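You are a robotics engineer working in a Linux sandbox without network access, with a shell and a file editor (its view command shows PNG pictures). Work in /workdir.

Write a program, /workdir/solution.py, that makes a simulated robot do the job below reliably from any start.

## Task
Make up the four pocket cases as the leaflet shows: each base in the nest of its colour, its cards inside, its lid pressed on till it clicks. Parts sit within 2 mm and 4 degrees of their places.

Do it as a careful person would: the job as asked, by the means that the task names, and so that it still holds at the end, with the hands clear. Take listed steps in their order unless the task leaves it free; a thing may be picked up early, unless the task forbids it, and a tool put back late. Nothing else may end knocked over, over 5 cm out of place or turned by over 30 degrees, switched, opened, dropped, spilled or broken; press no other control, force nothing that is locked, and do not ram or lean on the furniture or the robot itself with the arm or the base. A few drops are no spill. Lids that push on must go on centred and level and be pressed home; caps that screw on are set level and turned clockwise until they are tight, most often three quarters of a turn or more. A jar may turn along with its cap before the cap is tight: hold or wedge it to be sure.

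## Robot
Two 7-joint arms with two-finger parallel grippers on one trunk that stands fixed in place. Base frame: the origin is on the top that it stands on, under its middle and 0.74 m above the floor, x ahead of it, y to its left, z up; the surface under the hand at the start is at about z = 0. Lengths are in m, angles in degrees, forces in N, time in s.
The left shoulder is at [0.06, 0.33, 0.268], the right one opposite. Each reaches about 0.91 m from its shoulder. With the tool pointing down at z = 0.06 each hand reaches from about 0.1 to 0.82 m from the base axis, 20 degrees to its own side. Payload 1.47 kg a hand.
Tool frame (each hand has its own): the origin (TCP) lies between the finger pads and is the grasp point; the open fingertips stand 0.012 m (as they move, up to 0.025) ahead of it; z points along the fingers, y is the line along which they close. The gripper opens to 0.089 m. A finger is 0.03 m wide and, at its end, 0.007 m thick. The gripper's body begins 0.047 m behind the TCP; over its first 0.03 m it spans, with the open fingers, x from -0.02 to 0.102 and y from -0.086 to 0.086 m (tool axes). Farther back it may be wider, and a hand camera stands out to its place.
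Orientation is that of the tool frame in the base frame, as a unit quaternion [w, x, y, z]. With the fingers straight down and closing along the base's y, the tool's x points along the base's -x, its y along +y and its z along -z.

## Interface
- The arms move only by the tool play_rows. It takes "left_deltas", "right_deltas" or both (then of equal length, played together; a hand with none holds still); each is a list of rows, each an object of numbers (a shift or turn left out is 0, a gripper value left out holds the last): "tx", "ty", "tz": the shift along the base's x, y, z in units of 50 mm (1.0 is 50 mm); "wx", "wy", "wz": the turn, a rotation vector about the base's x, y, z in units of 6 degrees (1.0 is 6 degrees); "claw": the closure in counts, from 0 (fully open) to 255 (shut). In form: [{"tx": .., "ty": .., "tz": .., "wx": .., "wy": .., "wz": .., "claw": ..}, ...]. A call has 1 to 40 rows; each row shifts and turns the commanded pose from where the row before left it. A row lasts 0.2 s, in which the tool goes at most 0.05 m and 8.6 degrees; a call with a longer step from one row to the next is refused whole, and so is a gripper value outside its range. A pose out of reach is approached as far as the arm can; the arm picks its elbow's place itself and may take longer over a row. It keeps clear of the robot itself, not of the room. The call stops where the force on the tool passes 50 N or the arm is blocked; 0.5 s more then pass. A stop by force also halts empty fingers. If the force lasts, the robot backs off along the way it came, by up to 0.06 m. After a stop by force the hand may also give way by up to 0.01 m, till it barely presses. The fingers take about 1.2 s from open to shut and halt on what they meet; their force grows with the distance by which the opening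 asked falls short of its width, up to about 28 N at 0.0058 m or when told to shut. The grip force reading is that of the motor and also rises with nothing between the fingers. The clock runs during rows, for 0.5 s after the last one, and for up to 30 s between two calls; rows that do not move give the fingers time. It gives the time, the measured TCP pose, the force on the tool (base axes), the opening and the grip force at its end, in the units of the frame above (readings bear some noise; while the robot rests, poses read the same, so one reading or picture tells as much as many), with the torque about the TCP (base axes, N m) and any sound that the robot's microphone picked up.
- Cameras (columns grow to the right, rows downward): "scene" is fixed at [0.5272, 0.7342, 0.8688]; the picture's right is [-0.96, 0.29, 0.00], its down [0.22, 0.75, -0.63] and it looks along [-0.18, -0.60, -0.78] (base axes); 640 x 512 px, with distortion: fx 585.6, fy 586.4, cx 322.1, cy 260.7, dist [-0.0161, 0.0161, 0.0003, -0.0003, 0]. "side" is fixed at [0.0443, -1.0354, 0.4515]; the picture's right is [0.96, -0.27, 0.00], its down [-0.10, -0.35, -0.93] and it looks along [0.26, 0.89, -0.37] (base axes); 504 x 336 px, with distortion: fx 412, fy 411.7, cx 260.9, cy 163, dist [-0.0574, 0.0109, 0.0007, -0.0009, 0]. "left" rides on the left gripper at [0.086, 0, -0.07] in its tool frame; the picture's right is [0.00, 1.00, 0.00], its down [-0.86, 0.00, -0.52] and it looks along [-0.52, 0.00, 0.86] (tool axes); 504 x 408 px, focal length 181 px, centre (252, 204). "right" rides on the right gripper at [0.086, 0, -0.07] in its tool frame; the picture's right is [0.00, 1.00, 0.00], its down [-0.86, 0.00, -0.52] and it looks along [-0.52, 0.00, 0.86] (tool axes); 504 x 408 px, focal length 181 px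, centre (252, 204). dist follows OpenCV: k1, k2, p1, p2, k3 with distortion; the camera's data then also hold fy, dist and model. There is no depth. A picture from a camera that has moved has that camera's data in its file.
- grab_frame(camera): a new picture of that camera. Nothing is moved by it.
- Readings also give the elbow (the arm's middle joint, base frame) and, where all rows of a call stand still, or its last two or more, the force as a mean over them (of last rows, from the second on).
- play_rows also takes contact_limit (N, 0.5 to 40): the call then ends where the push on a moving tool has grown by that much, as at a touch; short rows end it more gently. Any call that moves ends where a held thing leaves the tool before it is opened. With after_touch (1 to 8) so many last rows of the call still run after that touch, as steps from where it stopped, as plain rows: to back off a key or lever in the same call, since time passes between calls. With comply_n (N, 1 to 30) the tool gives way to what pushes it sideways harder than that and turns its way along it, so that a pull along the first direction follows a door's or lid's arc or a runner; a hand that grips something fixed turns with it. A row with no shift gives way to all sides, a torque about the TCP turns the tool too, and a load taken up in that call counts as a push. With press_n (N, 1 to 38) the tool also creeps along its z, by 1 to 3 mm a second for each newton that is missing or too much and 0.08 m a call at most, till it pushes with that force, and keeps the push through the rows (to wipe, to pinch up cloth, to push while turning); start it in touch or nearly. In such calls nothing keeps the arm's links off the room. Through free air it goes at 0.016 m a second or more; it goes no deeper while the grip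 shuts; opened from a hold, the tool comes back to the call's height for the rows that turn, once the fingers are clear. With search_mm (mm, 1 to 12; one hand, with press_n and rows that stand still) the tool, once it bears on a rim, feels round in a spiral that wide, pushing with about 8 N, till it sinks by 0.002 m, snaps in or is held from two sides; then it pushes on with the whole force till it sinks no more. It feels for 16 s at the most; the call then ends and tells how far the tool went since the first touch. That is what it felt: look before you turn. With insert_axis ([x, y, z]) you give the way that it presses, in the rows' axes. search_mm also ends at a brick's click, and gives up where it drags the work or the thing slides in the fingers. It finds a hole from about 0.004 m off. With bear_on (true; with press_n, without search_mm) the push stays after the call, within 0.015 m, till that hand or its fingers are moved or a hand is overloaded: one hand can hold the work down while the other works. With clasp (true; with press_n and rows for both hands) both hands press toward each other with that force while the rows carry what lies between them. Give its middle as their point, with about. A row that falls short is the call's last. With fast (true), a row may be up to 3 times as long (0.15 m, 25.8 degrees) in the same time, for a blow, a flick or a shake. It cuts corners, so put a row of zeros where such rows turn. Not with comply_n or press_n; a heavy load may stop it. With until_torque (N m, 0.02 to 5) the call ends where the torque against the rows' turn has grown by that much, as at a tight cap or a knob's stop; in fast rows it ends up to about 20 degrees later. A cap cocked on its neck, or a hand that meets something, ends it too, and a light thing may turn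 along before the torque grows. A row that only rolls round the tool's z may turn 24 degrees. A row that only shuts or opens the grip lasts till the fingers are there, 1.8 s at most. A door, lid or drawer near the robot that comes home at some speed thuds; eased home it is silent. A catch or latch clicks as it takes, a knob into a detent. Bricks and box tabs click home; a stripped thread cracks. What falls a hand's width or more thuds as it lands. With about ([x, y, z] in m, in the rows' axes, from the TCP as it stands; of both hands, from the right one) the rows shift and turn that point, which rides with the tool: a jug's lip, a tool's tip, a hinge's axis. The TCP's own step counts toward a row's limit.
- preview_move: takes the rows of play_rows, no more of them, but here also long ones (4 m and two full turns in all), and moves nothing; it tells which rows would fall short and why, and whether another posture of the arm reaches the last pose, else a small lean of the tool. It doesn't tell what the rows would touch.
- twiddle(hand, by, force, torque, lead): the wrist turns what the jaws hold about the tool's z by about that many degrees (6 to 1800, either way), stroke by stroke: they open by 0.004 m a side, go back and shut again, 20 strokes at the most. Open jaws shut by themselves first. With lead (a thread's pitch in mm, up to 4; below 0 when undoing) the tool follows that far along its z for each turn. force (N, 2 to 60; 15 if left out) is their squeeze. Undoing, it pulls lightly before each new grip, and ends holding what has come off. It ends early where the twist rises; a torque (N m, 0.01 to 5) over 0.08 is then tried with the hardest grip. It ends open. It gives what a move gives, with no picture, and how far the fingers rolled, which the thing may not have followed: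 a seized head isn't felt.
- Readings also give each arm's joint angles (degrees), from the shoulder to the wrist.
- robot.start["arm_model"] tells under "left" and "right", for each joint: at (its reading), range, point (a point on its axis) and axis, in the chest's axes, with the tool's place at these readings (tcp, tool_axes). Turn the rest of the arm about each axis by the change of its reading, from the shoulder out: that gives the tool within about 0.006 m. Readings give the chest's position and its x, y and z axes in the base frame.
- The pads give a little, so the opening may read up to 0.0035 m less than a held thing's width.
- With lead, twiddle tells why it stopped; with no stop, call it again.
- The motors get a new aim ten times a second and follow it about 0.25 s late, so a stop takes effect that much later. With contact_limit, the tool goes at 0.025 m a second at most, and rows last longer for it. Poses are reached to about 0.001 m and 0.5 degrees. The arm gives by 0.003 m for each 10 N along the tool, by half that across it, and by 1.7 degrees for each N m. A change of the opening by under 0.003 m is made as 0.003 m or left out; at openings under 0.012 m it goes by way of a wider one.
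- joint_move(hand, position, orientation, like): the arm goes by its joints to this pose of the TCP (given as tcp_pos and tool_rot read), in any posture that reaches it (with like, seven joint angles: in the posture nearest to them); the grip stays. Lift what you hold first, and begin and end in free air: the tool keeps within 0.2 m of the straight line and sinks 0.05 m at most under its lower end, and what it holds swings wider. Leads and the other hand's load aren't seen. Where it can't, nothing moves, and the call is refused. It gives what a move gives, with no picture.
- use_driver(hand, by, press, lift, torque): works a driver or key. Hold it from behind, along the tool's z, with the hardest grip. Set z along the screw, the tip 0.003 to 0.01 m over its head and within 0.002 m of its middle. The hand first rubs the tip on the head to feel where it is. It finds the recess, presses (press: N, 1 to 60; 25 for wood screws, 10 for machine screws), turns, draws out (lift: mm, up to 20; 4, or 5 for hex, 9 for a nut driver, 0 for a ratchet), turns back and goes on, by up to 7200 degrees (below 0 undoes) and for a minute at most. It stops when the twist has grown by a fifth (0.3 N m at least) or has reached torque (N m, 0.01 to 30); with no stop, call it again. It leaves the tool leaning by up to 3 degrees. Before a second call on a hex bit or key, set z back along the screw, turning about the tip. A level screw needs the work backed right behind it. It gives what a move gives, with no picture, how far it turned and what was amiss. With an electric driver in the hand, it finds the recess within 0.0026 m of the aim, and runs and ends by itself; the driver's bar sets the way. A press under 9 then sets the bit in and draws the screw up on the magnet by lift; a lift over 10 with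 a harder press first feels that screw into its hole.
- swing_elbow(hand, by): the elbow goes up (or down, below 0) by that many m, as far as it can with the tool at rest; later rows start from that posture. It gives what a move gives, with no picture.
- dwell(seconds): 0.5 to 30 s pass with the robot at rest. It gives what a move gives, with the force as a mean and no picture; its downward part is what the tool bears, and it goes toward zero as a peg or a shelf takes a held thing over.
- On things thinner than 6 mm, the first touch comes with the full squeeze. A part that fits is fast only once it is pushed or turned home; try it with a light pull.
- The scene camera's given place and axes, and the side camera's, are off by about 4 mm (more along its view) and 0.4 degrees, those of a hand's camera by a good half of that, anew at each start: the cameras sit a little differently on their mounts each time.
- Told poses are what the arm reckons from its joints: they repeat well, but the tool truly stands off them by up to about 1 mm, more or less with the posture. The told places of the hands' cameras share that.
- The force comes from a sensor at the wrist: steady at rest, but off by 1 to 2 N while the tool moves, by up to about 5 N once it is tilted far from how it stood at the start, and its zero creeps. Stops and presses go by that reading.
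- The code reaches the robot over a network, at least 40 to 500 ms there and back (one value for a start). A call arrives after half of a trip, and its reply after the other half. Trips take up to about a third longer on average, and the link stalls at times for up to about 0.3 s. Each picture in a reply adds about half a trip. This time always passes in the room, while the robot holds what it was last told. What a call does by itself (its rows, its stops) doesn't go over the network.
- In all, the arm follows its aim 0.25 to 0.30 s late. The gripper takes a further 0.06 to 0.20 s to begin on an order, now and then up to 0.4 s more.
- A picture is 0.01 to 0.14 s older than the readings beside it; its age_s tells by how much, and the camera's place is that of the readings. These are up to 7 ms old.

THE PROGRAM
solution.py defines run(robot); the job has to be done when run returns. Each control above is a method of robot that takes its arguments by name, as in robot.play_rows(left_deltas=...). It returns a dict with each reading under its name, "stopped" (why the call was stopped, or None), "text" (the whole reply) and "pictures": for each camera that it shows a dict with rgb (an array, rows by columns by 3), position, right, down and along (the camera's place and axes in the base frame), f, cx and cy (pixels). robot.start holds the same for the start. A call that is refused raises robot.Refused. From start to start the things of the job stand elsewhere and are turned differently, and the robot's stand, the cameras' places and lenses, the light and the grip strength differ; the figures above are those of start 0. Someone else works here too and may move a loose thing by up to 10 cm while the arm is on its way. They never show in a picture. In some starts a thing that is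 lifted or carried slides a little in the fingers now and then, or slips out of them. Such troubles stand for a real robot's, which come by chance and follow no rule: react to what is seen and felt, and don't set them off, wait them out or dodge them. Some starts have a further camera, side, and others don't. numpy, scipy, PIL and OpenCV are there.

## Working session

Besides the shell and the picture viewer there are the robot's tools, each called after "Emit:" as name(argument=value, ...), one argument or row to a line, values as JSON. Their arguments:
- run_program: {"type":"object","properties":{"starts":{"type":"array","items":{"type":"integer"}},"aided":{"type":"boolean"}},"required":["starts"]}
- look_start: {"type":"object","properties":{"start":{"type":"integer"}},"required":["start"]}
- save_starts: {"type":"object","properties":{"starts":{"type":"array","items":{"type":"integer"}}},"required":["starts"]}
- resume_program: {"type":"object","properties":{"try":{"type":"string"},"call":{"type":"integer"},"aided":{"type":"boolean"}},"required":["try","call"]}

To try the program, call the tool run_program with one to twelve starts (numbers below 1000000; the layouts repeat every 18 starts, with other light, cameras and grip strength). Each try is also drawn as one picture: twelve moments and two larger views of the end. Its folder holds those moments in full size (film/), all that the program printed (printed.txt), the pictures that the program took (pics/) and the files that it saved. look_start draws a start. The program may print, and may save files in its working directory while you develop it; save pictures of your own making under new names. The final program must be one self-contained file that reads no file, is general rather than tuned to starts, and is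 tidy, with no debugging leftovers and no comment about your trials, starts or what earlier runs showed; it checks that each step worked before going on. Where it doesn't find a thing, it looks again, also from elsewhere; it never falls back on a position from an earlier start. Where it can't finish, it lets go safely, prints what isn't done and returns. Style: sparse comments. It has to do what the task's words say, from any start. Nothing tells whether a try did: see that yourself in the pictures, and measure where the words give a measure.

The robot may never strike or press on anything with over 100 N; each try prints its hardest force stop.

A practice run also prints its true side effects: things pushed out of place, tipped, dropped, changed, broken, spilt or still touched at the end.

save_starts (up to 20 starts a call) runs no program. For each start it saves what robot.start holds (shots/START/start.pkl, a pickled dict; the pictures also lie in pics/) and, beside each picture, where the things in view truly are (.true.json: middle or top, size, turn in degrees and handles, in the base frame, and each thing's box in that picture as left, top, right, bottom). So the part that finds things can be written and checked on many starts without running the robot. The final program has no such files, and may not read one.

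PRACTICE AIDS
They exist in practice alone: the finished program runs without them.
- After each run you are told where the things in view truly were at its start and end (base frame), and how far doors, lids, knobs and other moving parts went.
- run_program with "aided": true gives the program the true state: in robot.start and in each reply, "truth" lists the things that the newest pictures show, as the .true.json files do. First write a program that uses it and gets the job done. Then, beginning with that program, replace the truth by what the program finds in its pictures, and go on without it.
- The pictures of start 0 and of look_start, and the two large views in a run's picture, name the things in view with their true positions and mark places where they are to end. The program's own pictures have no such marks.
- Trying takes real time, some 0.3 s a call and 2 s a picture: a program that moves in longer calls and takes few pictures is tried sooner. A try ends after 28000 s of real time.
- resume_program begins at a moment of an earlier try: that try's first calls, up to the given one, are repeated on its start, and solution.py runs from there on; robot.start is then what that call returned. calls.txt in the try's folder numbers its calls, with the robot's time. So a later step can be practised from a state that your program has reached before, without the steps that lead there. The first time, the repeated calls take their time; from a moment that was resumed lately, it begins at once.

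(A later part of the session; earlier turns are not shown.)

Emit:
run_program(
  starts=[916167],
)

```text
start 916167: the program ran to its end; ended at 565 s after 360 calls; force stops 0; side effects: none; picture: runs/043_start916167/film.png
truly, at the start (base frame, m): red pocket case base middle [0.326, -0.177, 0.009], turned -88.0 degrees; white card pack middle [0.334, 0.583, 0.011], turned 10.0 degrees; blue pocket case base middle [0.274, 0.344, 0.009], turned 23.0 degrees; yellow card pack middle [0.067, -0.204, 0.011], turned 97.0 degrees; green pocket case base middle [0.429, 0.343, 0.009], turned -108.0 degrees; pink card pack middle [0.277, -0.282, 0.011], turned 165.0 degrees; black pocket case base middle [0.432, -0.055, 0.009], turned -80.0 degrees; teal card pack middle [0.176, 0.412, 0.011], turned 10.0 degrees; red pocket case lid middle [0.148, 0.058, 0.013], turned 22.0 degrees; blue pocket case lid middle [0.461, 0.637, 0.013], turned -107.0 degrees; green pocket case lid middle [0.194, 0.656, 0.013], turned 15.0 degrees; black pocket case lid middle [0.458, -0.196, 0.013], turned 118.0 degrees; leaflet middle [0.64, 0.071, 0.133], turned -92.0 degrees
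truly, at the end (base frame, m): red pocket case base middle [0.417, 0.202, 0.018], turned -90.0 degrees; white card pack middle [0.418, 0.202, 0.025], turned -90.0 degrees; blue pocket case base middle [0.417, 0.098, 0.018], turned -90.0 degrees; yellow card pack middle [0.417, 0.098, 0.025], turned -90.0 degrees; green pocket case base middle [0.293, 0.202, 0.018], turned -90.0 degrees; pink card pack middle [0.294, 0.202, 0.025], turned -90.0 degrees; black pocket case base middle [0.293, 0.098, 0.018], turned -90.0 degrees; teal card pack middle [0.294, 0.099, 0.025], turned -90.0 degrees; red pocket case lid middle [0.417, 0.202, 0.027], turned 90.0 degrees; blue pocket case lid middle [0.417, 0.098, 0.027], turned -90.0 degrees; green pocket case lid middle [0.293, 0.202, 0.027], turned -90.0 degrees; black pocket case lid middle [0.293, 0.098, 0.027], turned 90.0 degrees
teal card pack: it slipped out of the fingers
yellow card pack: it slipped out of the fingers
pink card pack: the fingers didn't shut on it
The red case is made up.
The blue case is made up.
The green case is made up.
The black case is made up.
```

View /workdir/runs/043_start916167/film.png

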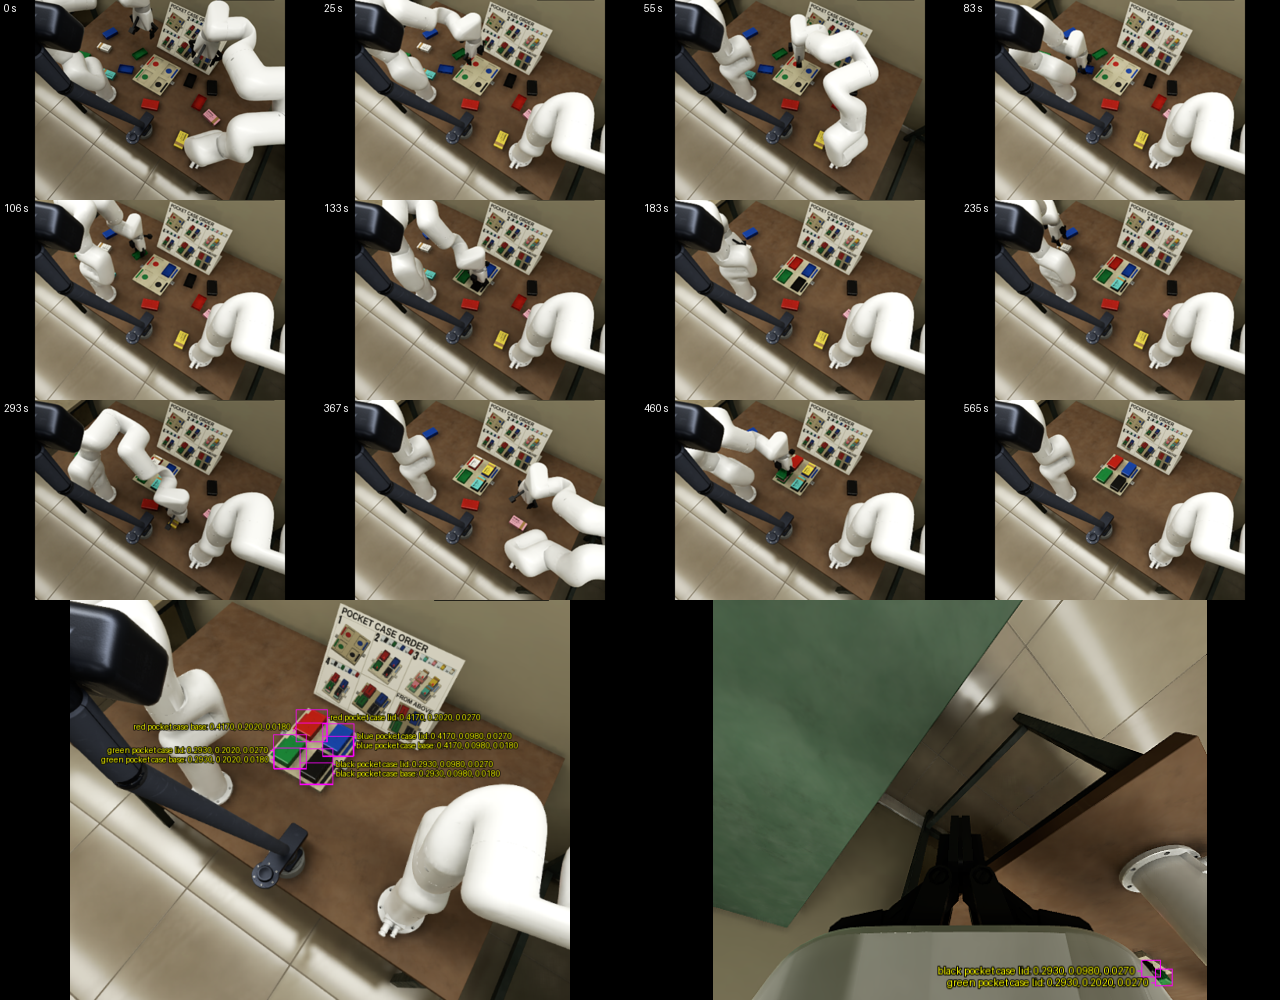

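Emit:
run_program(
  starts=[199247,199986,344869,373598,238221,639694,803207,741738,245173,217904,818313,235852],
)

```text
start 199247: the program ran to its end; ended at 404 s after 252 calls; force stops 0; side effects: none; picture: runs/044_start199247/film.png
truly, at the start (base frame, m): red pocket case base middle [0.34, -0.379, 0.009], turned -176.0 degrees; white card pack middle [0.311, 0.09, 0.011], turned -12.0 degrees; blue pocket case base middle [0.17, -0.073, 0.009], turned -5.0 degrees; yellow card pack middle [0.263, -0.634, 0.011], turned 31.0 degrees; green pocket case base middle [0.414, 0.058, 0.009], turned 156.0 degrees; pink card pack middle [0.425, -0.659, 0.011], turned 47.0 degrees; black pocket case base middle [0.466, -0.313, 0.009], turned 50.0 degrees; teal card pack middle [0.162, 0.088, 0.011], turned 14.0 degrees; red pocket case lid middle [0.122, -0.45, 0.013], turned 131.0 degrees; blue pocket case lid middle [0.458, 0.227, 0.013], turned 42.0 degrees; green pocket case lid middle [0.241, 0.27, 0.013], turned -6.0 degrees; black pocket case lid middle [0.427, -0.469, 0.013], turned 2.0 degrees; leaflet middle [0.645, -0.149, 0.133], turned -92.0 degrees
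truly, at the end (base frame, m): red pocket case base middle [0.417, -0.098, 0.018], turned -90.0 degrees; white card pack middle [0.418, -0.097, 0.025], turned -90.0 degrees; blue pocket case base middle [0.417, -0.202, 0.018], turned -90.0 degrees; yellow card pack middle [0.418, -0.202, 0.025], turned -90.0 degrees; green pocket case base middle [0.293, -0.098, 0.018], turned 90.0 degrees; pink card pack middle [0.294, -0.097, 0.025], turned -90.0 degrees; black pocket case base middle [0.293, -0.202, 0.018], turned 90.0 degrees; teal card pack middle [0.294, -0.201, 0.025], turned -90.0 degrees; red pocket case lid middle [0.417, -0.098, 0.027], turned -90.0 degrees; blue pocket case lid middle [0.417, -0.202, 0.027], turned -90.0 degrees; green pocket case lid middle [0.293, -0.098, 0.027], turned -90.0 degrees; black pocket case lid middle [0.293, -0.202, 0.027], turned 90.0 degrees
The red case is made up.
The blue case is made up.
The green case is made up.
The black case is made up.

start 199986: the program ran to its end; ended at 525 s after 313 calls; force stops 0; side effects: none; picture: runs/044_start199986/film.png
truly, at the start (base frame, m): red pocket case base middle [0.162, -0.076, 0.009], turned -141.0 degrees; white card pack middle [0.499, 0.336, 0.011], turned -29.0 degrees; blue pocket case base middle [0.134, 0.158, 0.009], turned 86.0 degrees; yellow card pack middle [0.259, -0.377, 0.011], turned -34.0 degrees; green pocket case base middle [0.369, 0.262, 0.009], turned -88.0 degrees; pink card pack middle [0.226, -0.21, 0.011], turned 12.0 degrees; black pocket case base middle [0.439, -0.123, 0.009], turned 95.0 degrees; teal card pack middle [0.423, 0.577, 0.011], turned -96.0 degrees; red pocket case lid middle [0.428, -0.489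, 0.013], turned -97.0 degrees; blue pocket case lid middle [0.456, 0.473, 0.013], turned -88.0 degrees; green pocket case lid middle [0.239, 0.376, 0.013], turned 162.0 degrees; black pocket case lid middle [0.382, -0.252, 0.013], turned 155.0 degrees; leaflet middle [0.65, -0.005, 0.133], turned -92.0 degrees
truly, at the end (base frame, m): red pocket case base middle [0.417, 0.103, 0.018], turned -90.0 degrees; white card pack middle [0.417, 0.102, 0.025], turned -90.0 degrees; blue pocket case base middle [0.418, -0.002, 0.018], turned 90.0 degrees; yellow card pack middle [0.417, -0.002, 0.025], turned -90.0 degrees; green pocket case base middle [0.293, 0.102, 0.018], turned -90.0 degrees; pink card pack middle [0.294, 0.102, 0.025], turned -90.0 degrees; black pocket case base middle [0.293, -0.001, 0.018], turned 90.0 degrees; teal card pack middle [0.293, -0.001, 0.025], turned -90.0 degrees; red pocket case lid middle [0.417, 0.103, 0.027], turned -90.0 degrees; blue pocket case lid middle [0.418, -0.002, 0.027], turned -90.0 degrees; green pocket case lid middle [0.293, 0.102, 0.027], turned 90.0 degrees; black pocket case lid middle [0.293, -0.001, 0.027], turned -90.0 degrees
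teal card pack: the fingers didn't shut on it
yellow card pack: the arm didn't get down to it
black lid: it has shifted in the fingers
The red case is made up.
The blue case is made up.
The green case is made up.
The black case is made up.

start 344869: the program ran to its end; ended at 586 s after 353 calls; force stops 0; side effects: none; picture: runs/044_start344869/film.png
truly, at the start (base frame, m): red pocket case base middle [0.136, -0.009, 0.009], turned -155.0 degrees; white card pack middle [0.484, 0.509, 0.011], turned -71.0 degrees; blue pocket case base middle [0.26, 0.392, 0.009], turned 150.0 degrees; yellow card pack middle [0.358, -0.048, 0.011], turned -135.0 degrees; green pocket case base middle [0.403, 0.415, 0.009], turned -97.0 degrees; pink card pack middle [0.253, -0.101, 0.011], turned -23.0 degrees; black pocket case base middle [0.371, -0.173, 0.009], turned 4.0 degrees; teal card pack middle [0.118, 0.441, 0.011], turned -100.0 degrees; red pocket case lid middle [0.06, -0.14, 0.013], turned 124.0 degrees; blue pocket case lid middle [0.266, 0.519, 0.013], turned -108.0 degrees; green pocket case lid middle [0.16, 0.66, 0.013], turned -90.0 degrees; black pocket case lid middle [0.097, 0.12, 0.013], turned 161.0 degrees; leaflet middle [0.589, 0.215, 0.133], turned -93.0 degrees
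truly, at the end (base frame, m): red pocket case base middle [0.367, 0.252, 0.018], turned -90.0 degrees; white card pack middle [0.368, 0.252, 0.025], turned -90.0 degrees; blue pocket case base middle [0.367, 0.148, 0.018], turned 90.0 degrees; yellow card pack middle [0.367, 0.148, 0.025], turned -90.0 degrees; green pocket case base middle [0.243, 0.252, 0.018], turned -90.0 degrees; pink card pack middle [0.243, 0.252, 0.025], turned -90.0 degrees; black pocket case base middle [0.243, 0.149, 0.018], turned 90.0 degrees; teal card pack middle [0.243, 0.149, 0.025], turned -90.0 degrees; red pocket case lid middle [0.367, 0.252, 0.027], turned -90.0 degrees; blue pocket case lid middle [0.367, 0.148, 0.027], turned -90.0 degrees; green pocket case lid middle [0.243, 0.252, 0.027], turned 90.0 degrees; black pocket case lid middle [0.243, 0.149, 0.027], turned 90.0 degrees
red base: it slipped out of the fingers
yellow card pack: it slipped out of the fingers
The red case is made up.
The blue case is made up.
The green case is made up.
The black case is made up.

start 373598: the program ran to its end; ended at 685 s after 380 calls; force stops 0; side effects: none; picture: runs/044_start373598/film.png
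truly, at the start (base frame, m): red pocket case base middle [0.12, -0.096, 0.009], turned 96.0 degrees; white card pack middle [0.433, 0.445, 0.011], turned 169.0 degrees; blue pocket case base middle [0.215, 0.34, 0.009], turned 41.0 degrees; yellow card pack middle [0.356, -0.223, 0.011], turned 35.0 degrees; green pocket case base middle [0.362, 0.295, 0.009], turned -87.0 degrees; pink card pack middle [0.163, -0.198, 0.011], turned -98.0 degrees; black pocket case base middle [0.286, -0.088, 0.009], turned 18.0 degrees; teal card pack middle [0.019, 0.459, 0.011], turned -1.0 degrees; red pocket case lid middle [0.227, -0.338, 0.013], turned -133.0 degrees; blue pocket case lid middle [0.409, 0.554, 0.013], turned -91.0 degrees; green pocket case lid middle [0.21, 0.529, 0.013], turned 9.0 degrees; black pocket case lid middle [0.385, -0.392, 0.013], turned -37.0 degrees; leaflet middle [0.588, 0.078, 0.133], turned -95.0 degrees
truly, at the end (base frame, m): red pocket case base middle [0.367, 0.152, 0.018], turned 90.0 degrees; white card pack middle [0.367, 0.152, 0.025], turned -90.0 degrees; blue pocket case base middle [0.367, 0.048, 0.018], turned -90.0 degrees; yellow card pack middle [0.367, 0.048, 0.025], turned -90.0 degrees; green pocket case base middle [0.243, 0.152, 0.018], turned -90.0 degrees; pink card pack middle [0.244, 0.152, 0.025], turned -90.0 degrees; black pocket case base middle [0.243, 0.049, 0.018], turned 90.0 degrees; teal card pack middle [0.243, 0.049, 0.025], turned -90.0 degrees; red pocket case lid middle [0.367, 0.152, 0.027], turned -90.0 degrees; blue pocket case lid middle [0.367, 0.048, 0.027], turned -90.0 degrees; green pocket case lid middle [0.243, 0.152, 0.027], turned -90.0 degrees; black pocket case lid middle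 [0.243, 0.049, 0.027], turned 90.0 degrees
green base: it has shifted in the fingers
green lid: it has shifted in the fingers
blue lid: it has shifted in the fingers
The red case is made up.
The blue case is made up.
The green case is made up.
The black case is made up.

start 238221: the program ran to its end; ended at 438 s after 267 calls; force stops 0; side effects: none; picture: runs/044_start238221/film.png
truly, at the start (base frame, m): red pocket case base middle [0.193, -0.207, 0.009], turned 69.0 degrees; white card pack middle [0.429, 0.276, 0.011], turned 142.0 degrees; blue pocket case base middle [0.198, 0.108, 0.009], turned -58.0 degrees; yellow card pack middle [0.315, -0.364, 0.011], turned 71.0 degrees; green pocket case base middle [0.441, 0.143, 0.009], turned -123.0 degrees; pink card pack middle [0.158, -0.067, 0.011], turned -50.0 degrees; black pocket case base middle [0.415, -0.224, 0.009], turned -80.0 degrees; teal card pack middle [0.218, 0.288, 0.011], turned -111.0 degrees; red pocket case lid middle [0.356, -0.489, 0.013], turned 143.0 degrees; blue pocket case lid middle [0.423, 0.445, 0.013], turned 145.0 degrees; green pocket case lid middle [0.298, 0.483, 0.013], turned 8.0 degrees; black pocket case lid middle [0.541, -0.375, 0.013], turned -120.0 degrees; leaflet middle [0.649, 0.016, 0.133], turned -86.0 degrees
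truly, at the end (base frame, m): red pocket case base middle [0.417, 0.003, 0.018], turned 90.0 degrees; white card pack middle [0.418, 0.002, 0.025], turned -90.0 degrees; blue pocket case base middle [0.417, -0.102, 0.018], turned -90.0 degrees; yellow card pack middle [0.418, -0.102, 0.025], turned -90.0 degrees; green pocket case base middle [0.293, 0.002, 0.018], turned -90.0 degrees; pink card pack middle [0.294, 0.002, 0.025], turned -90.0 degrees; black pocket case base middle [0.294, -0.101, 0.018], turned -90.0 degrees; teal card pack middle [0.294, -0.102, 0.025], turned -90.0 degrees; red pocket case lid middle [0.417, 0.003, 0.027], turned -90.0 degrees; blue pocket case lid middle [0.417, -0.102, 0.027], turned 90.0 degrees; green pocket case lid middle [0.293, 0.002, 0.027], turned -90.0 degrees; black pocket case lid middle [0.294, -0.101, 0.027], turned -90.0 degrees
The red case is made up.
The blue case is made up.
The green case is made up.
The black case is made up.

start 639694: the program ran to its end; ended at 378 s after 246 calls; force stops 0; side effects: none; picture: runs/044_start639694/film.png
truly, at the start (base frame, m): red pocket case base middle [0.319, -0.392, 0.009], turned 175.0 degrees; white card pack middle [0.421, 0.132, 0.011], turned 118.0 degrees; blue pocket case base middle [0.316, 0.016, 0.009], turned -92.0 degrees; yellow card pack middle [0.423, -0.482, 0.011], turned -26.0 degrees; green pocket case base middle [0.171, -0.105, 0.009], turned 17.0 degrees; pink card pack middle [0.199, -0.443, 0.011], turned 36.0 degrees; black pocket case base middle [0.439, -0.338, 0.009], turned -96.0 degrees; teal card pack middle [0.297, 0.125, 0.011], turned -82.0 degrees; red pocket case lid middle [0.221, -0.598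, 0.013], turned 132.0 degrees; blue pocket case lid middle [0.544, 0.307, 0.013], turned 28.0 degrees; green pocket case lid middle [0.121, 0.173, 0.013], turned -71.0 degrees; black pocket case lid middle [0.398, -0.64, 0.013], turned 41.0 degrees; leaflet middle [0.643, -0.083, 0.133], turned -87.0 degrees
truly, at the end (base frame, m): red pocket case base middle [0.417, -0.098, 0.018], turned -90.0 degrees; white card pack middle [0.417, -0.097, 0.025], turned -90.0 degrees; blue pocket case base middle [0.417, -0.202, 0.018], turned -90.0 degrees; yellow card pack middle [0.417, -0.203, 0.025], turned -90.0 degrees; green pocket case base middle [0.293, -0.098, 0.018], turned -90.0 degrees; pink card pack middle [0.294, -0.097, 0.025], turned -90.0 degrees; black pocket case base middle [0.293, -0.202, 0.018], turned -90.0 degrees; teal card pack middle [0.294, -0.202, 0.025], turned -90.0 degrees; red pocket case lid middle [0.417, -0.098, 0.027], turned -90.0 degrees; blue pocket case lid middle [0.417, -0.202, 0.027], turned -90.0 degrees; green pocket case lid middle [0.293, -0.098, 0.027], turned -90.0 degrees; black pocket case lid middle [0.293, -0.202, 0.027], turned 90.0 degrees
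The red case is made up.
The blue case is made up.
The green case is made up.
The black case is made up.

start 803207: the program ran to its end; ended at 730 s after 507 calls; force stops 0; side effects: none; picture: runs/044_start803207/film.png
truly, at the start (base frame, m): red pocket case base middle [0.112, -0.009, 0.009], turned -176.0 degrees; white card pack middle [0.45, 0.399, 0.011], turned 75.0 degrees; blue pocket case base middle [0.187, 0.248, 0.009], turned 171.0 degrees; yellow card pack middle [0.319, -0.259, 0.011], turned -103.0 degrees; green pocket case base middle [0.36, 0.229, 0.009], turned 75.0 degrees; pink card pack middle [0.036, -0.204, 0.011], turned 57.0 degrees; black pocket case base middle [0.309, -0.156, 0.009], turned -180.0 degrees; teal card pack middle [0.188, 0.372, 0.011], turned -114.0 degrees; red pocket case lid middle [0.205, -0.367, 0.013], turned 24.0 degrees; blue pocket case lid middle [0.421, 0.537, 0.013], turned -22.0 degrees; green pocket case lid middle [0.234, 0.511, 0.013], turned -173.0 degrees; black pocket case lid middle [0.341, -0.424, 0.013], turned -6.0 degrees; leaflet middle [0.59, 0.071, 0.133], turned -86.0 degrees
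truly, at the end (base frame, m): red pocket case base middle [0.367, 0.102, 0.018], turned -90.0 degrees; white card pack middle [0.367, 0.102, 0.025], turned -90.0 degrees; blue pocket case base middle [0.367, -0.002, 0.018], turned -90.0 degrees; yellow card pack middle [0.367, -0.002, 0.025], turned -90.0 degrees; green pocket case base middle [0.243, 0.102, 0.018], turned 90.0 degrees; pink card pack middle [0.244, 0.101, 0.025], turned -90.0 degrees; black pocket case base middle [0.243, -0.002, 0.018], turned -90.0 degrees; teal card pack middle [0.243, -0.002, 0.025], turned -90.0 degrees; red pocket case lid middle [0.367, 0.102, 0.027], turned 90.0 degrees; blue pocket case lid middle [0.367, -0.002, 0.027], turned -90.0 degrees; green pocket case lid middle [0.243, 0.102, 0.027], turned 90.0 degrees; black pocket case lid middle [0.243, -0.002, 0.027], turned 90.0 degrees
red base: the fingers didn't shut on it
green base: it has shifted in the fingers
white card pack: it slipped out of the fingers
white card pack: it has shifted in the fingers
white card pack: it has shifted in the fingers
black lid: it has shifted in the fingers
blue lid: it has shifted in the fingers
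The red case is made up.
The blue case is made up.
The green case is made up.
The black case is made up.

start 741738: the program ran to its end; ended at 647 s after 402 calls; force stops 0; side effects: none; picture: runs/044_start741738/film.png
truly, at the start (base frame, m): red pocket case base middle [0.556, -0.323, 0.009], turned -89.0 degrees; white card pack middle [0.427, 0.365, 0.011], turned 174.0 degrees; blue pocket case base middle [0.163, 0.165, 0.009], turned 140.0 degrees; yellow card pack middle [0.304, -0.035, 0.011], turned -26.0 degrees; green pocket case base middle [0.289, 0.435, 0.009], turned -166.0 degrees; pink card pack middle [0.124, 0.022, 0.011], turned -53.0 degrees; black pocket case base middle [0.439, -0.082, 0.009], turned -33.0 degrees; teal card pack middle [0.198, 0.473, 0.011], turned 174.0 degrees; red pocket case lid middle [0.104, -0.193, 0.013], turned -172.0 degrees; blue pocket case lid middle [0.423, 0.524, 0.013], turned -64.0 degrees; green pocket case lid middle [0.362, 0.629, 0.013], turned 101.0 degrees; black pocket case lid middle [0.302, -0.179, 0.013], turned 113.0 degrees; leaflet middle [0.64, 0.12, 0.133], turned -92.0 degrees
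truly, at the end (base frame, m): red pocket case base middle [0.417, 0.202, 0.018], turned -90.0 degrees; white card pack middle [0.417, 0.202, 0.025], turned -90.0 degrees; blue pocket case base middle [0.417, 0.098, 0.018], turned 90.0 degrees; yellow card pack middle [0.418, 0.098, 0.025], turned -90.0 degrees; green pocket case base middle [0.293, 0.202, 0.018], turned 90.0 degrees; black pocket case base middle [0.293, 0.098, 0.018], turned -90.0 degrees; teal card pack middle [0.293, 0.098, 0.025], turned -90.0 degrees; red pocket case lid middle [0.417, 0.202, 0.027], turned -90.0 degrees; blue pocket case lid middle [0.417, 0.098, 0.027], turned -90.0 degrees; green pocket case lid middle [0.293, 0.202, 0.027], turned 90.0 degrees; black pocket case lid middle [0.293, 0.098, 0.027], turned 90.0 degrees
red base: neither hand can take it as it lies
blue base: it has shifted in the fingers
yellow card pack: the fingers didn't shut on it
yellow card pack: it slipped out of the fingers
yellow card pack: it slipped out of the fingers
white card pack: it slipped out of the fingers
The red case is made up.
The blue case is made up.
The green case is made up.
The black case is made up.

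start 245173: the program ran to its end; ended at 407 s after 251 calls; force stops 0; side effects: none; picture: runs/044_start245173/film.png
truly, at the start (base frame, m): red pocket case base middle [0.472, -0.391, 0.009], turned 121.0 degrees; white card pack middle [0.289, 0.125, 0.011], turned 112.0 degrees; blue pocket case base middle [0.191, -0.186, 0.009], turned 124.0 degrees; yellow card pack middle [0.769, -0.263, 0.011], turned 138.0 degrees; green pocket case base middle [0.327, 0.003, 0.009], turned 149.0 degrees; pink card pack middle [0.371, -0.501, 0.011], turned -134.0 degrees; black pocket case base middle [0.61, -0.333, 0.009], turned 61.0 degrees; teal card pack middle [0.18, 0.023, 0.011], turned -24.0 degrees; red pocket case lid middle [0.516, -0.55, 0.013], turned 163.0 degrees; blue pocket case lid middle [0.163, 0.194, 0.013], turned -1.0 degrees; green pocket case lid middle [0.0, 0.125, 0.013], turned 131.0 degrees; black pocket case lid middle [0.724, -0.466, 0.013], turned 40.0 degrees; leaflet middle [0.616, 0.0, 0.133], turned -41.0 degrees
truly, at the end (base frame, m): red pocket case base middle [0.436, -0.128, 0.018], turned 135.0 degrees; white card pack middle [0.435, -0.128, 0.025], turned -45.0 degrees; blue pocket case base middle [0.509, -0.202, 0.018], turned 135.0 degrees; yellow card pack middle [0.509, -0.201, 0.025], turned -45.0 degrees; green pocket case base middle [0.348, -0.216, 0.018], turned 135.0 degrees; pink card pack middle [0.348, -0.216, 0.025], turned -45.0 degrees; black pocket case base middle [0.421, -0.289, 0.018], turned 135.0 degrees; teal card pack middle [0.421, -0.29, 0.025], turned -45.0 degrees; red pocket case lid middle [0.436, -0.128, 0.027], turned 135.0 degrees; blue pocket case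 lid middle [0.509, -0.202, 0.027], turned -45.0 degrees; green pocket case lid middle [0.348, -0.216, 0.027], turned 135.0 degrees; black pocket case lid middle [0.421, -0.289, 0.027], turned 135.0 degrees; leaflet middle [0.616, 0.0, 0.133], turned -41.0 degrees
The red case is made up.
The blue case is made up.
The green case is made up.
The black case is made up.

start 217904: the program ran to its end; ended at 592 s after 348 calls; force stops 0; side effects: none; picture: runs/044_start217904/film.png
truly, at the start (base frame, m): red pocket case base middle [0.201, -0.324, 0.009], turned -27.0 degrees; white card pack middle [0.459, 0.193, 0.011], turned -53.0 degrees; blue pocket case base middle [0.258, 0.064, 0.009], turned 97.0 degrees; yellow card pack middle [0.481, -0.436, 0.011], turned -22.0 degrees; green pocket case base middle [0.392, 0.071, 0.009], turned 112.0 degrees; pink card pack middle [0.145, -0.462, 0.011], turned -156.0 degrees; black pocket case base middle [0.326, -0.374, 0.009], turned -145.0 degrees; teal card pack middle [0.095, 0.035, 0.011], turned -174.0 degrees; red pocket case lid middle [0.283, -0.54, 0.013], turned 135.0 degrees; blue pocket case lid middle [0.393, 0.34, 0.013], turned -41.0 degrees; green pocket case lid middle [0.225, 0.237, 0.013], turned -18.0 degrees; black pocket case lid middle [0.581, -0.544, 0.013], turned -98.0 degrees; leaflet middle [0.62, -0.136, 0.133], turned -100.0 degrees
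truly, at the end (base frame, m): red pocket case base middle [0.418, -0.098, 0.018], turned -90.0 degrees; white card pack middle [0.417, -0.098, 0.025], turned -90.0 degrees; blue pocket case base middle [0.418, -0.202, 0.018], turned 90.0 degrees; yellow card pack middle [0.418, -0.202, 0.025], turned -90.0 degrees; green pocket case base middle [0.294, -0.097, 0.018], turned 90.0 degrees; pink card pack middle [0.294, -0.097, 0.025], turned -90.0 degrees; black pocket case base middle [0.294, -0.202, 0.018], turned -90.0 degrees; teal card pack middle [0.293, -0.201, 0.025], turned -90.0 degrees; red pocket case lid middle [0.418, -0.098, 0.027], turned -90.0 degrees; blue pocket case lid middle [0.418, -0.202, 0.027], turned -90.0 degrees; green pocket case lid middle [0.294, -0.097, 0.027], turned -90.0 degrees; black pocket case lid middle [0.293, -0.202, 0.028], turned -90.0 degrees
black lid: it didn't go in
The red case is made up.
The blue case is made up.
The green case is made up.
The black case is made up.

start 818313: the program ran to its end; ended at 674 s after 443 calls; force stops 0; side effects: none; picture: runs/044_start818313/film.png
truly, at the start (base frame, m): red pocket case base middle [0.096, -0.217, 0.009], turned -78.0 degrees; white card pack middle [0.406, 0.257, 0.011], turned -82.0 degrees; blue pocket case base middle [0.169, 0.087, 0.009], turned -90.0 degrees; yellow card pack middle [0.457, -0.26, 0.011], turned 2.0 degrees; green pocket case base middle [0.411, 0.144, 0.009], turned 29.0 degrees; pink card pack middle [0.252, -0.384, 0.011], turned -178.0 degrees; black pocket case base middle [0.232, -0.245, 0.009], turned -169.0 degrees; teal card pack middle [0.193, 0.24, 0.011], turned -78.0 degrees; red pocket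 case lid middle [0.174, -0.548, 0.013], turned 104.0 degrees; blue pocket case lid middle [0.443, 0.407, 0.013], turned 26.0 degrees; green pocket case lid middle [0.187, 0.383, 0.013], turned 31.0 degrees; black pocket case lid middle [0.53, -0.462, 0.013], turned 173.0 degrees; leaflet middle [0.646, -0.092, 0.133], turned -87.0 degrees
truly, at the end (base frame, m): red pocket case base middle [0.417, 0.002, 0.018], turned -90.0 degrees; white card pack middle [0.417, 0.003, 0.025], turned -90.0 degrees; blue pocket case base middle [0.417, -0.102, 0.018], turned -90.0 degrees; yellow card pack middle [0.418, -0.102, 0.025], turned -90.0 degrees; green pocket case base middle [0.293, 0.002, 0.018], turned 90.0 degrees; pink card pack middle [0.294, 0.002, 0.025], turned -90.0 degrees; black pocket case base middle [0.294, -0.101, 0.018], turned -90.0 degrees; teal card pack middle [0.294, -0.101, 0.025], turned -90.0 degrees; red pocket case lid middle [0.417, 0.002, 0.027], turned -90.0 degrees; blue pocket case lid middle [0.417, -0.102, 0.027], turned -90.0 degrees; green pocket case lid middle [0.293, 0.002, 0.027], turned -90.0 degrees; black pocket case lid middle [0.294, -0.101, 0.027], turned -90.0 degrees
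red base: the arm didn't get down to it
teal card pack: it slipped out of the fingers
green lid: it slipped out of the fingers
blue lid: it has shifted in the fingers
The red case is made up.
The blue case is made up.
The green case is made up.
The black case is made up.

start 235852: the program ran to its end; ended at 414 s after 265 calls; force stops 0; side effects: none; picture: runs/044_start235852/film.png
truly, at the start (base frame, m): red pocket case base middle [0.108, 0.077, 0.009], turned -98.0 degrees; white card pack middle [0.459, 0.482, 0.011], turned -113.0 degrees; blue pocket case base middle [0.239, 0.306, 0.009], turned 73.0 degrees; yellow card pack middle [0.291, -0.313, 0.011], turned 121.0 degrees; green pocket case base middle [0.429, 0.343, 0.009], turned 8.0 degrees; pink card pack middle [0.292, -0.158, 0.011], turned 161.0 degrees; black pocket case base middle [0.44, -0.096, 0.009], turned -126.0 degrees; teal card pack middle [0.337, 0.446, 0.011], turned -17.0 degrees; red pocket case lid middle [0.154, -0.2, 0.013], turned -148.0 degrees; blue pocket case lid middle [0.436, 0.638, 0.013], turned 36.0 degrees; green pocket case lid middle [0.185, 0.507, 0.013], turned -137.0 degrees; black pocket case lid middle [0.472, -0.316, 0.013], turned 168.0 degrees; leaflet middle [0.638, 0.276, 0.133], turned -93.0 degrees
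truly, at the end (base frame, m): red pocket case base middle [0.417, 0.202, 0.018], turned -90.0 degrees; white card pack middle [0.417, 0.202, 0.025], turned -90.0 degrees; blue pocket case base middle [0.417, 0.098, 0.018], turned 90.0 degrees; yellow card pack middle [0.417, 0.098, 0.025], turned -90.0 degrees; green pocket case base middle [0.293, 0.202, 0.018], turned -90.0 degrees; pink card pack middle [0.293, 0.202, 0.025], turned -90.0 degrees; black pocket case base middle [0.293, 0.099, 0.018], turned -90.0 degrees; teal card pack middle [0.293, 0.099, 0.025], turned -90.0 degrees; red pocket case lid middle [0.417, 0.202, 0.027], turned -90.0 degrees; blue pocket case lid middle [0.417, 0.098, 0.027], turned -90.0 degrees; green pocket case lid middle [0.293, 0.202, 0.027], turned 90.0 degrees; black pocket case lid middle [0.293, 0.099, 0.027], turned -90.0 degrees
The red case is made up.
The blue case is made up.
The green case is made up.
The black case is made up.
```

View /workdir/runs/044_start741738/film.png

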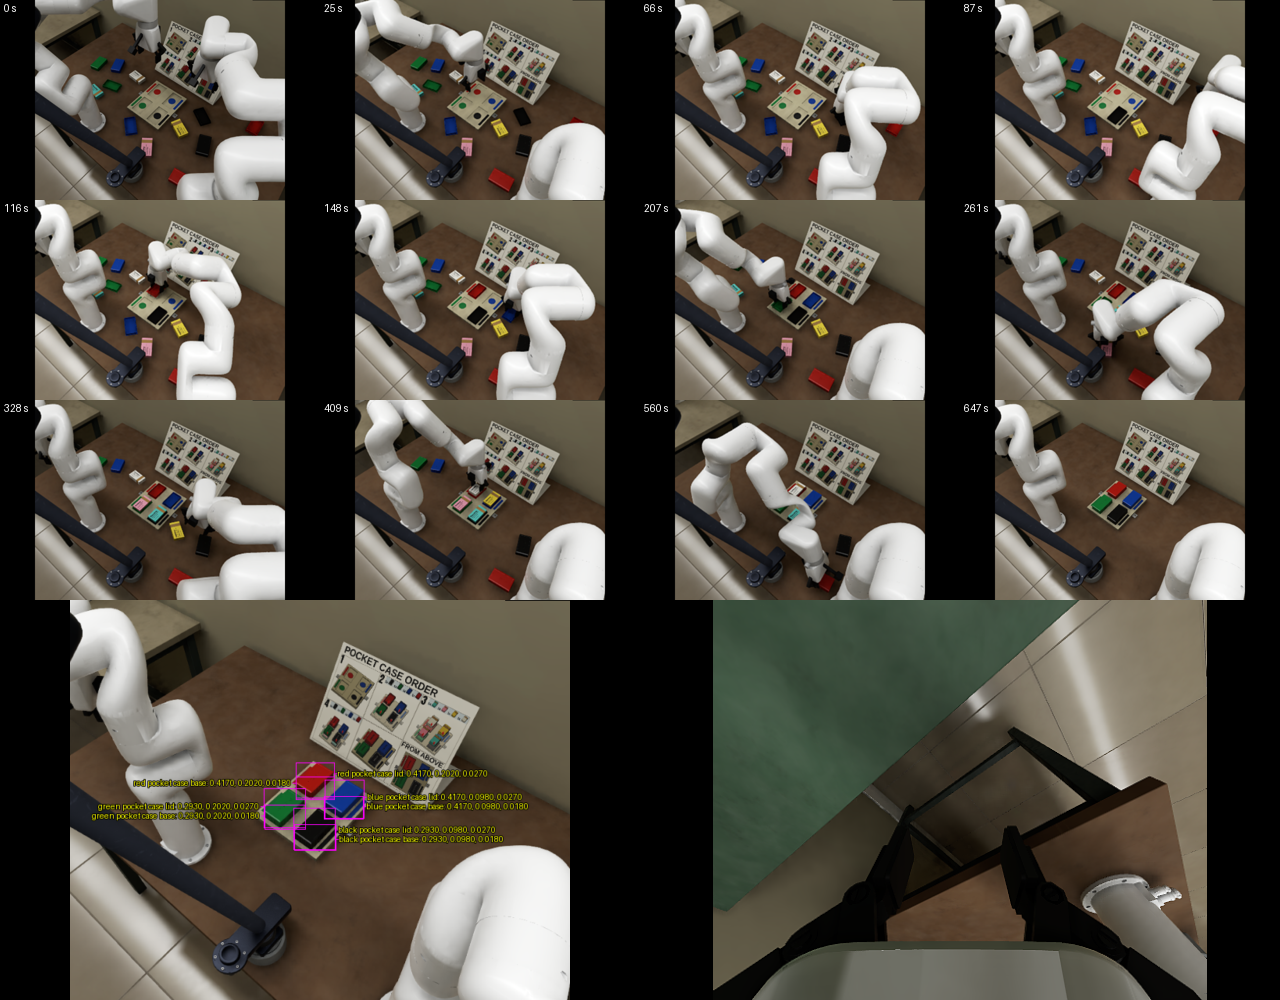

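```bash
cd /workdir && ls runs/044_start217904 && for d in runs/044_*; do echo -n "$d snaps: "; grep -ci 'snap' $d/calls.txt; done; tail -n 12 runs/044_start217904/calls.txt | cut -c1-220; ls runs/044_start741738/film
```

```text
calls.txt
film
film.png
pics
printed.txt
solution.py
runs/044_start199247 snaps: 0
runs/044_start199986 snaps: 0
runs/044_start217904 snaps: 0
runs/044_start235852 snaps: 0
runs/044_start238221 snaps: 0
runs/044_start245173 snaps: 0
runs/044_start344869 snaps: 0
runs/044_start373598 snaps: 0
runs/044_start639694 snaps: 0
runs/044_start741738 snaps: 0
runs/044_start803207 snaps: 0
runs/044_start818313 snaps: 0
337 566.6 s play_rows
338 571.4 s play_rows
339 572.7 s play_rows
340 573.9 s play_rows
341 574.1 s grab_frame
342 576.3 s play_rows
343 577.4 s play_rows
344 581.4 s play_rows
345 582.5 s play_rows
346 589.4 s play_rows
347 590.5 s swing_elbow
348 592.0 s joint_move
00_0s.png
01_25s.png
02_66s.png
03_87s.png
04_116s.png
05_148s.png
06_207s.png
07_261s.png
08_328s.png
09_409s.png
10_560s.png
11_647s.png
```

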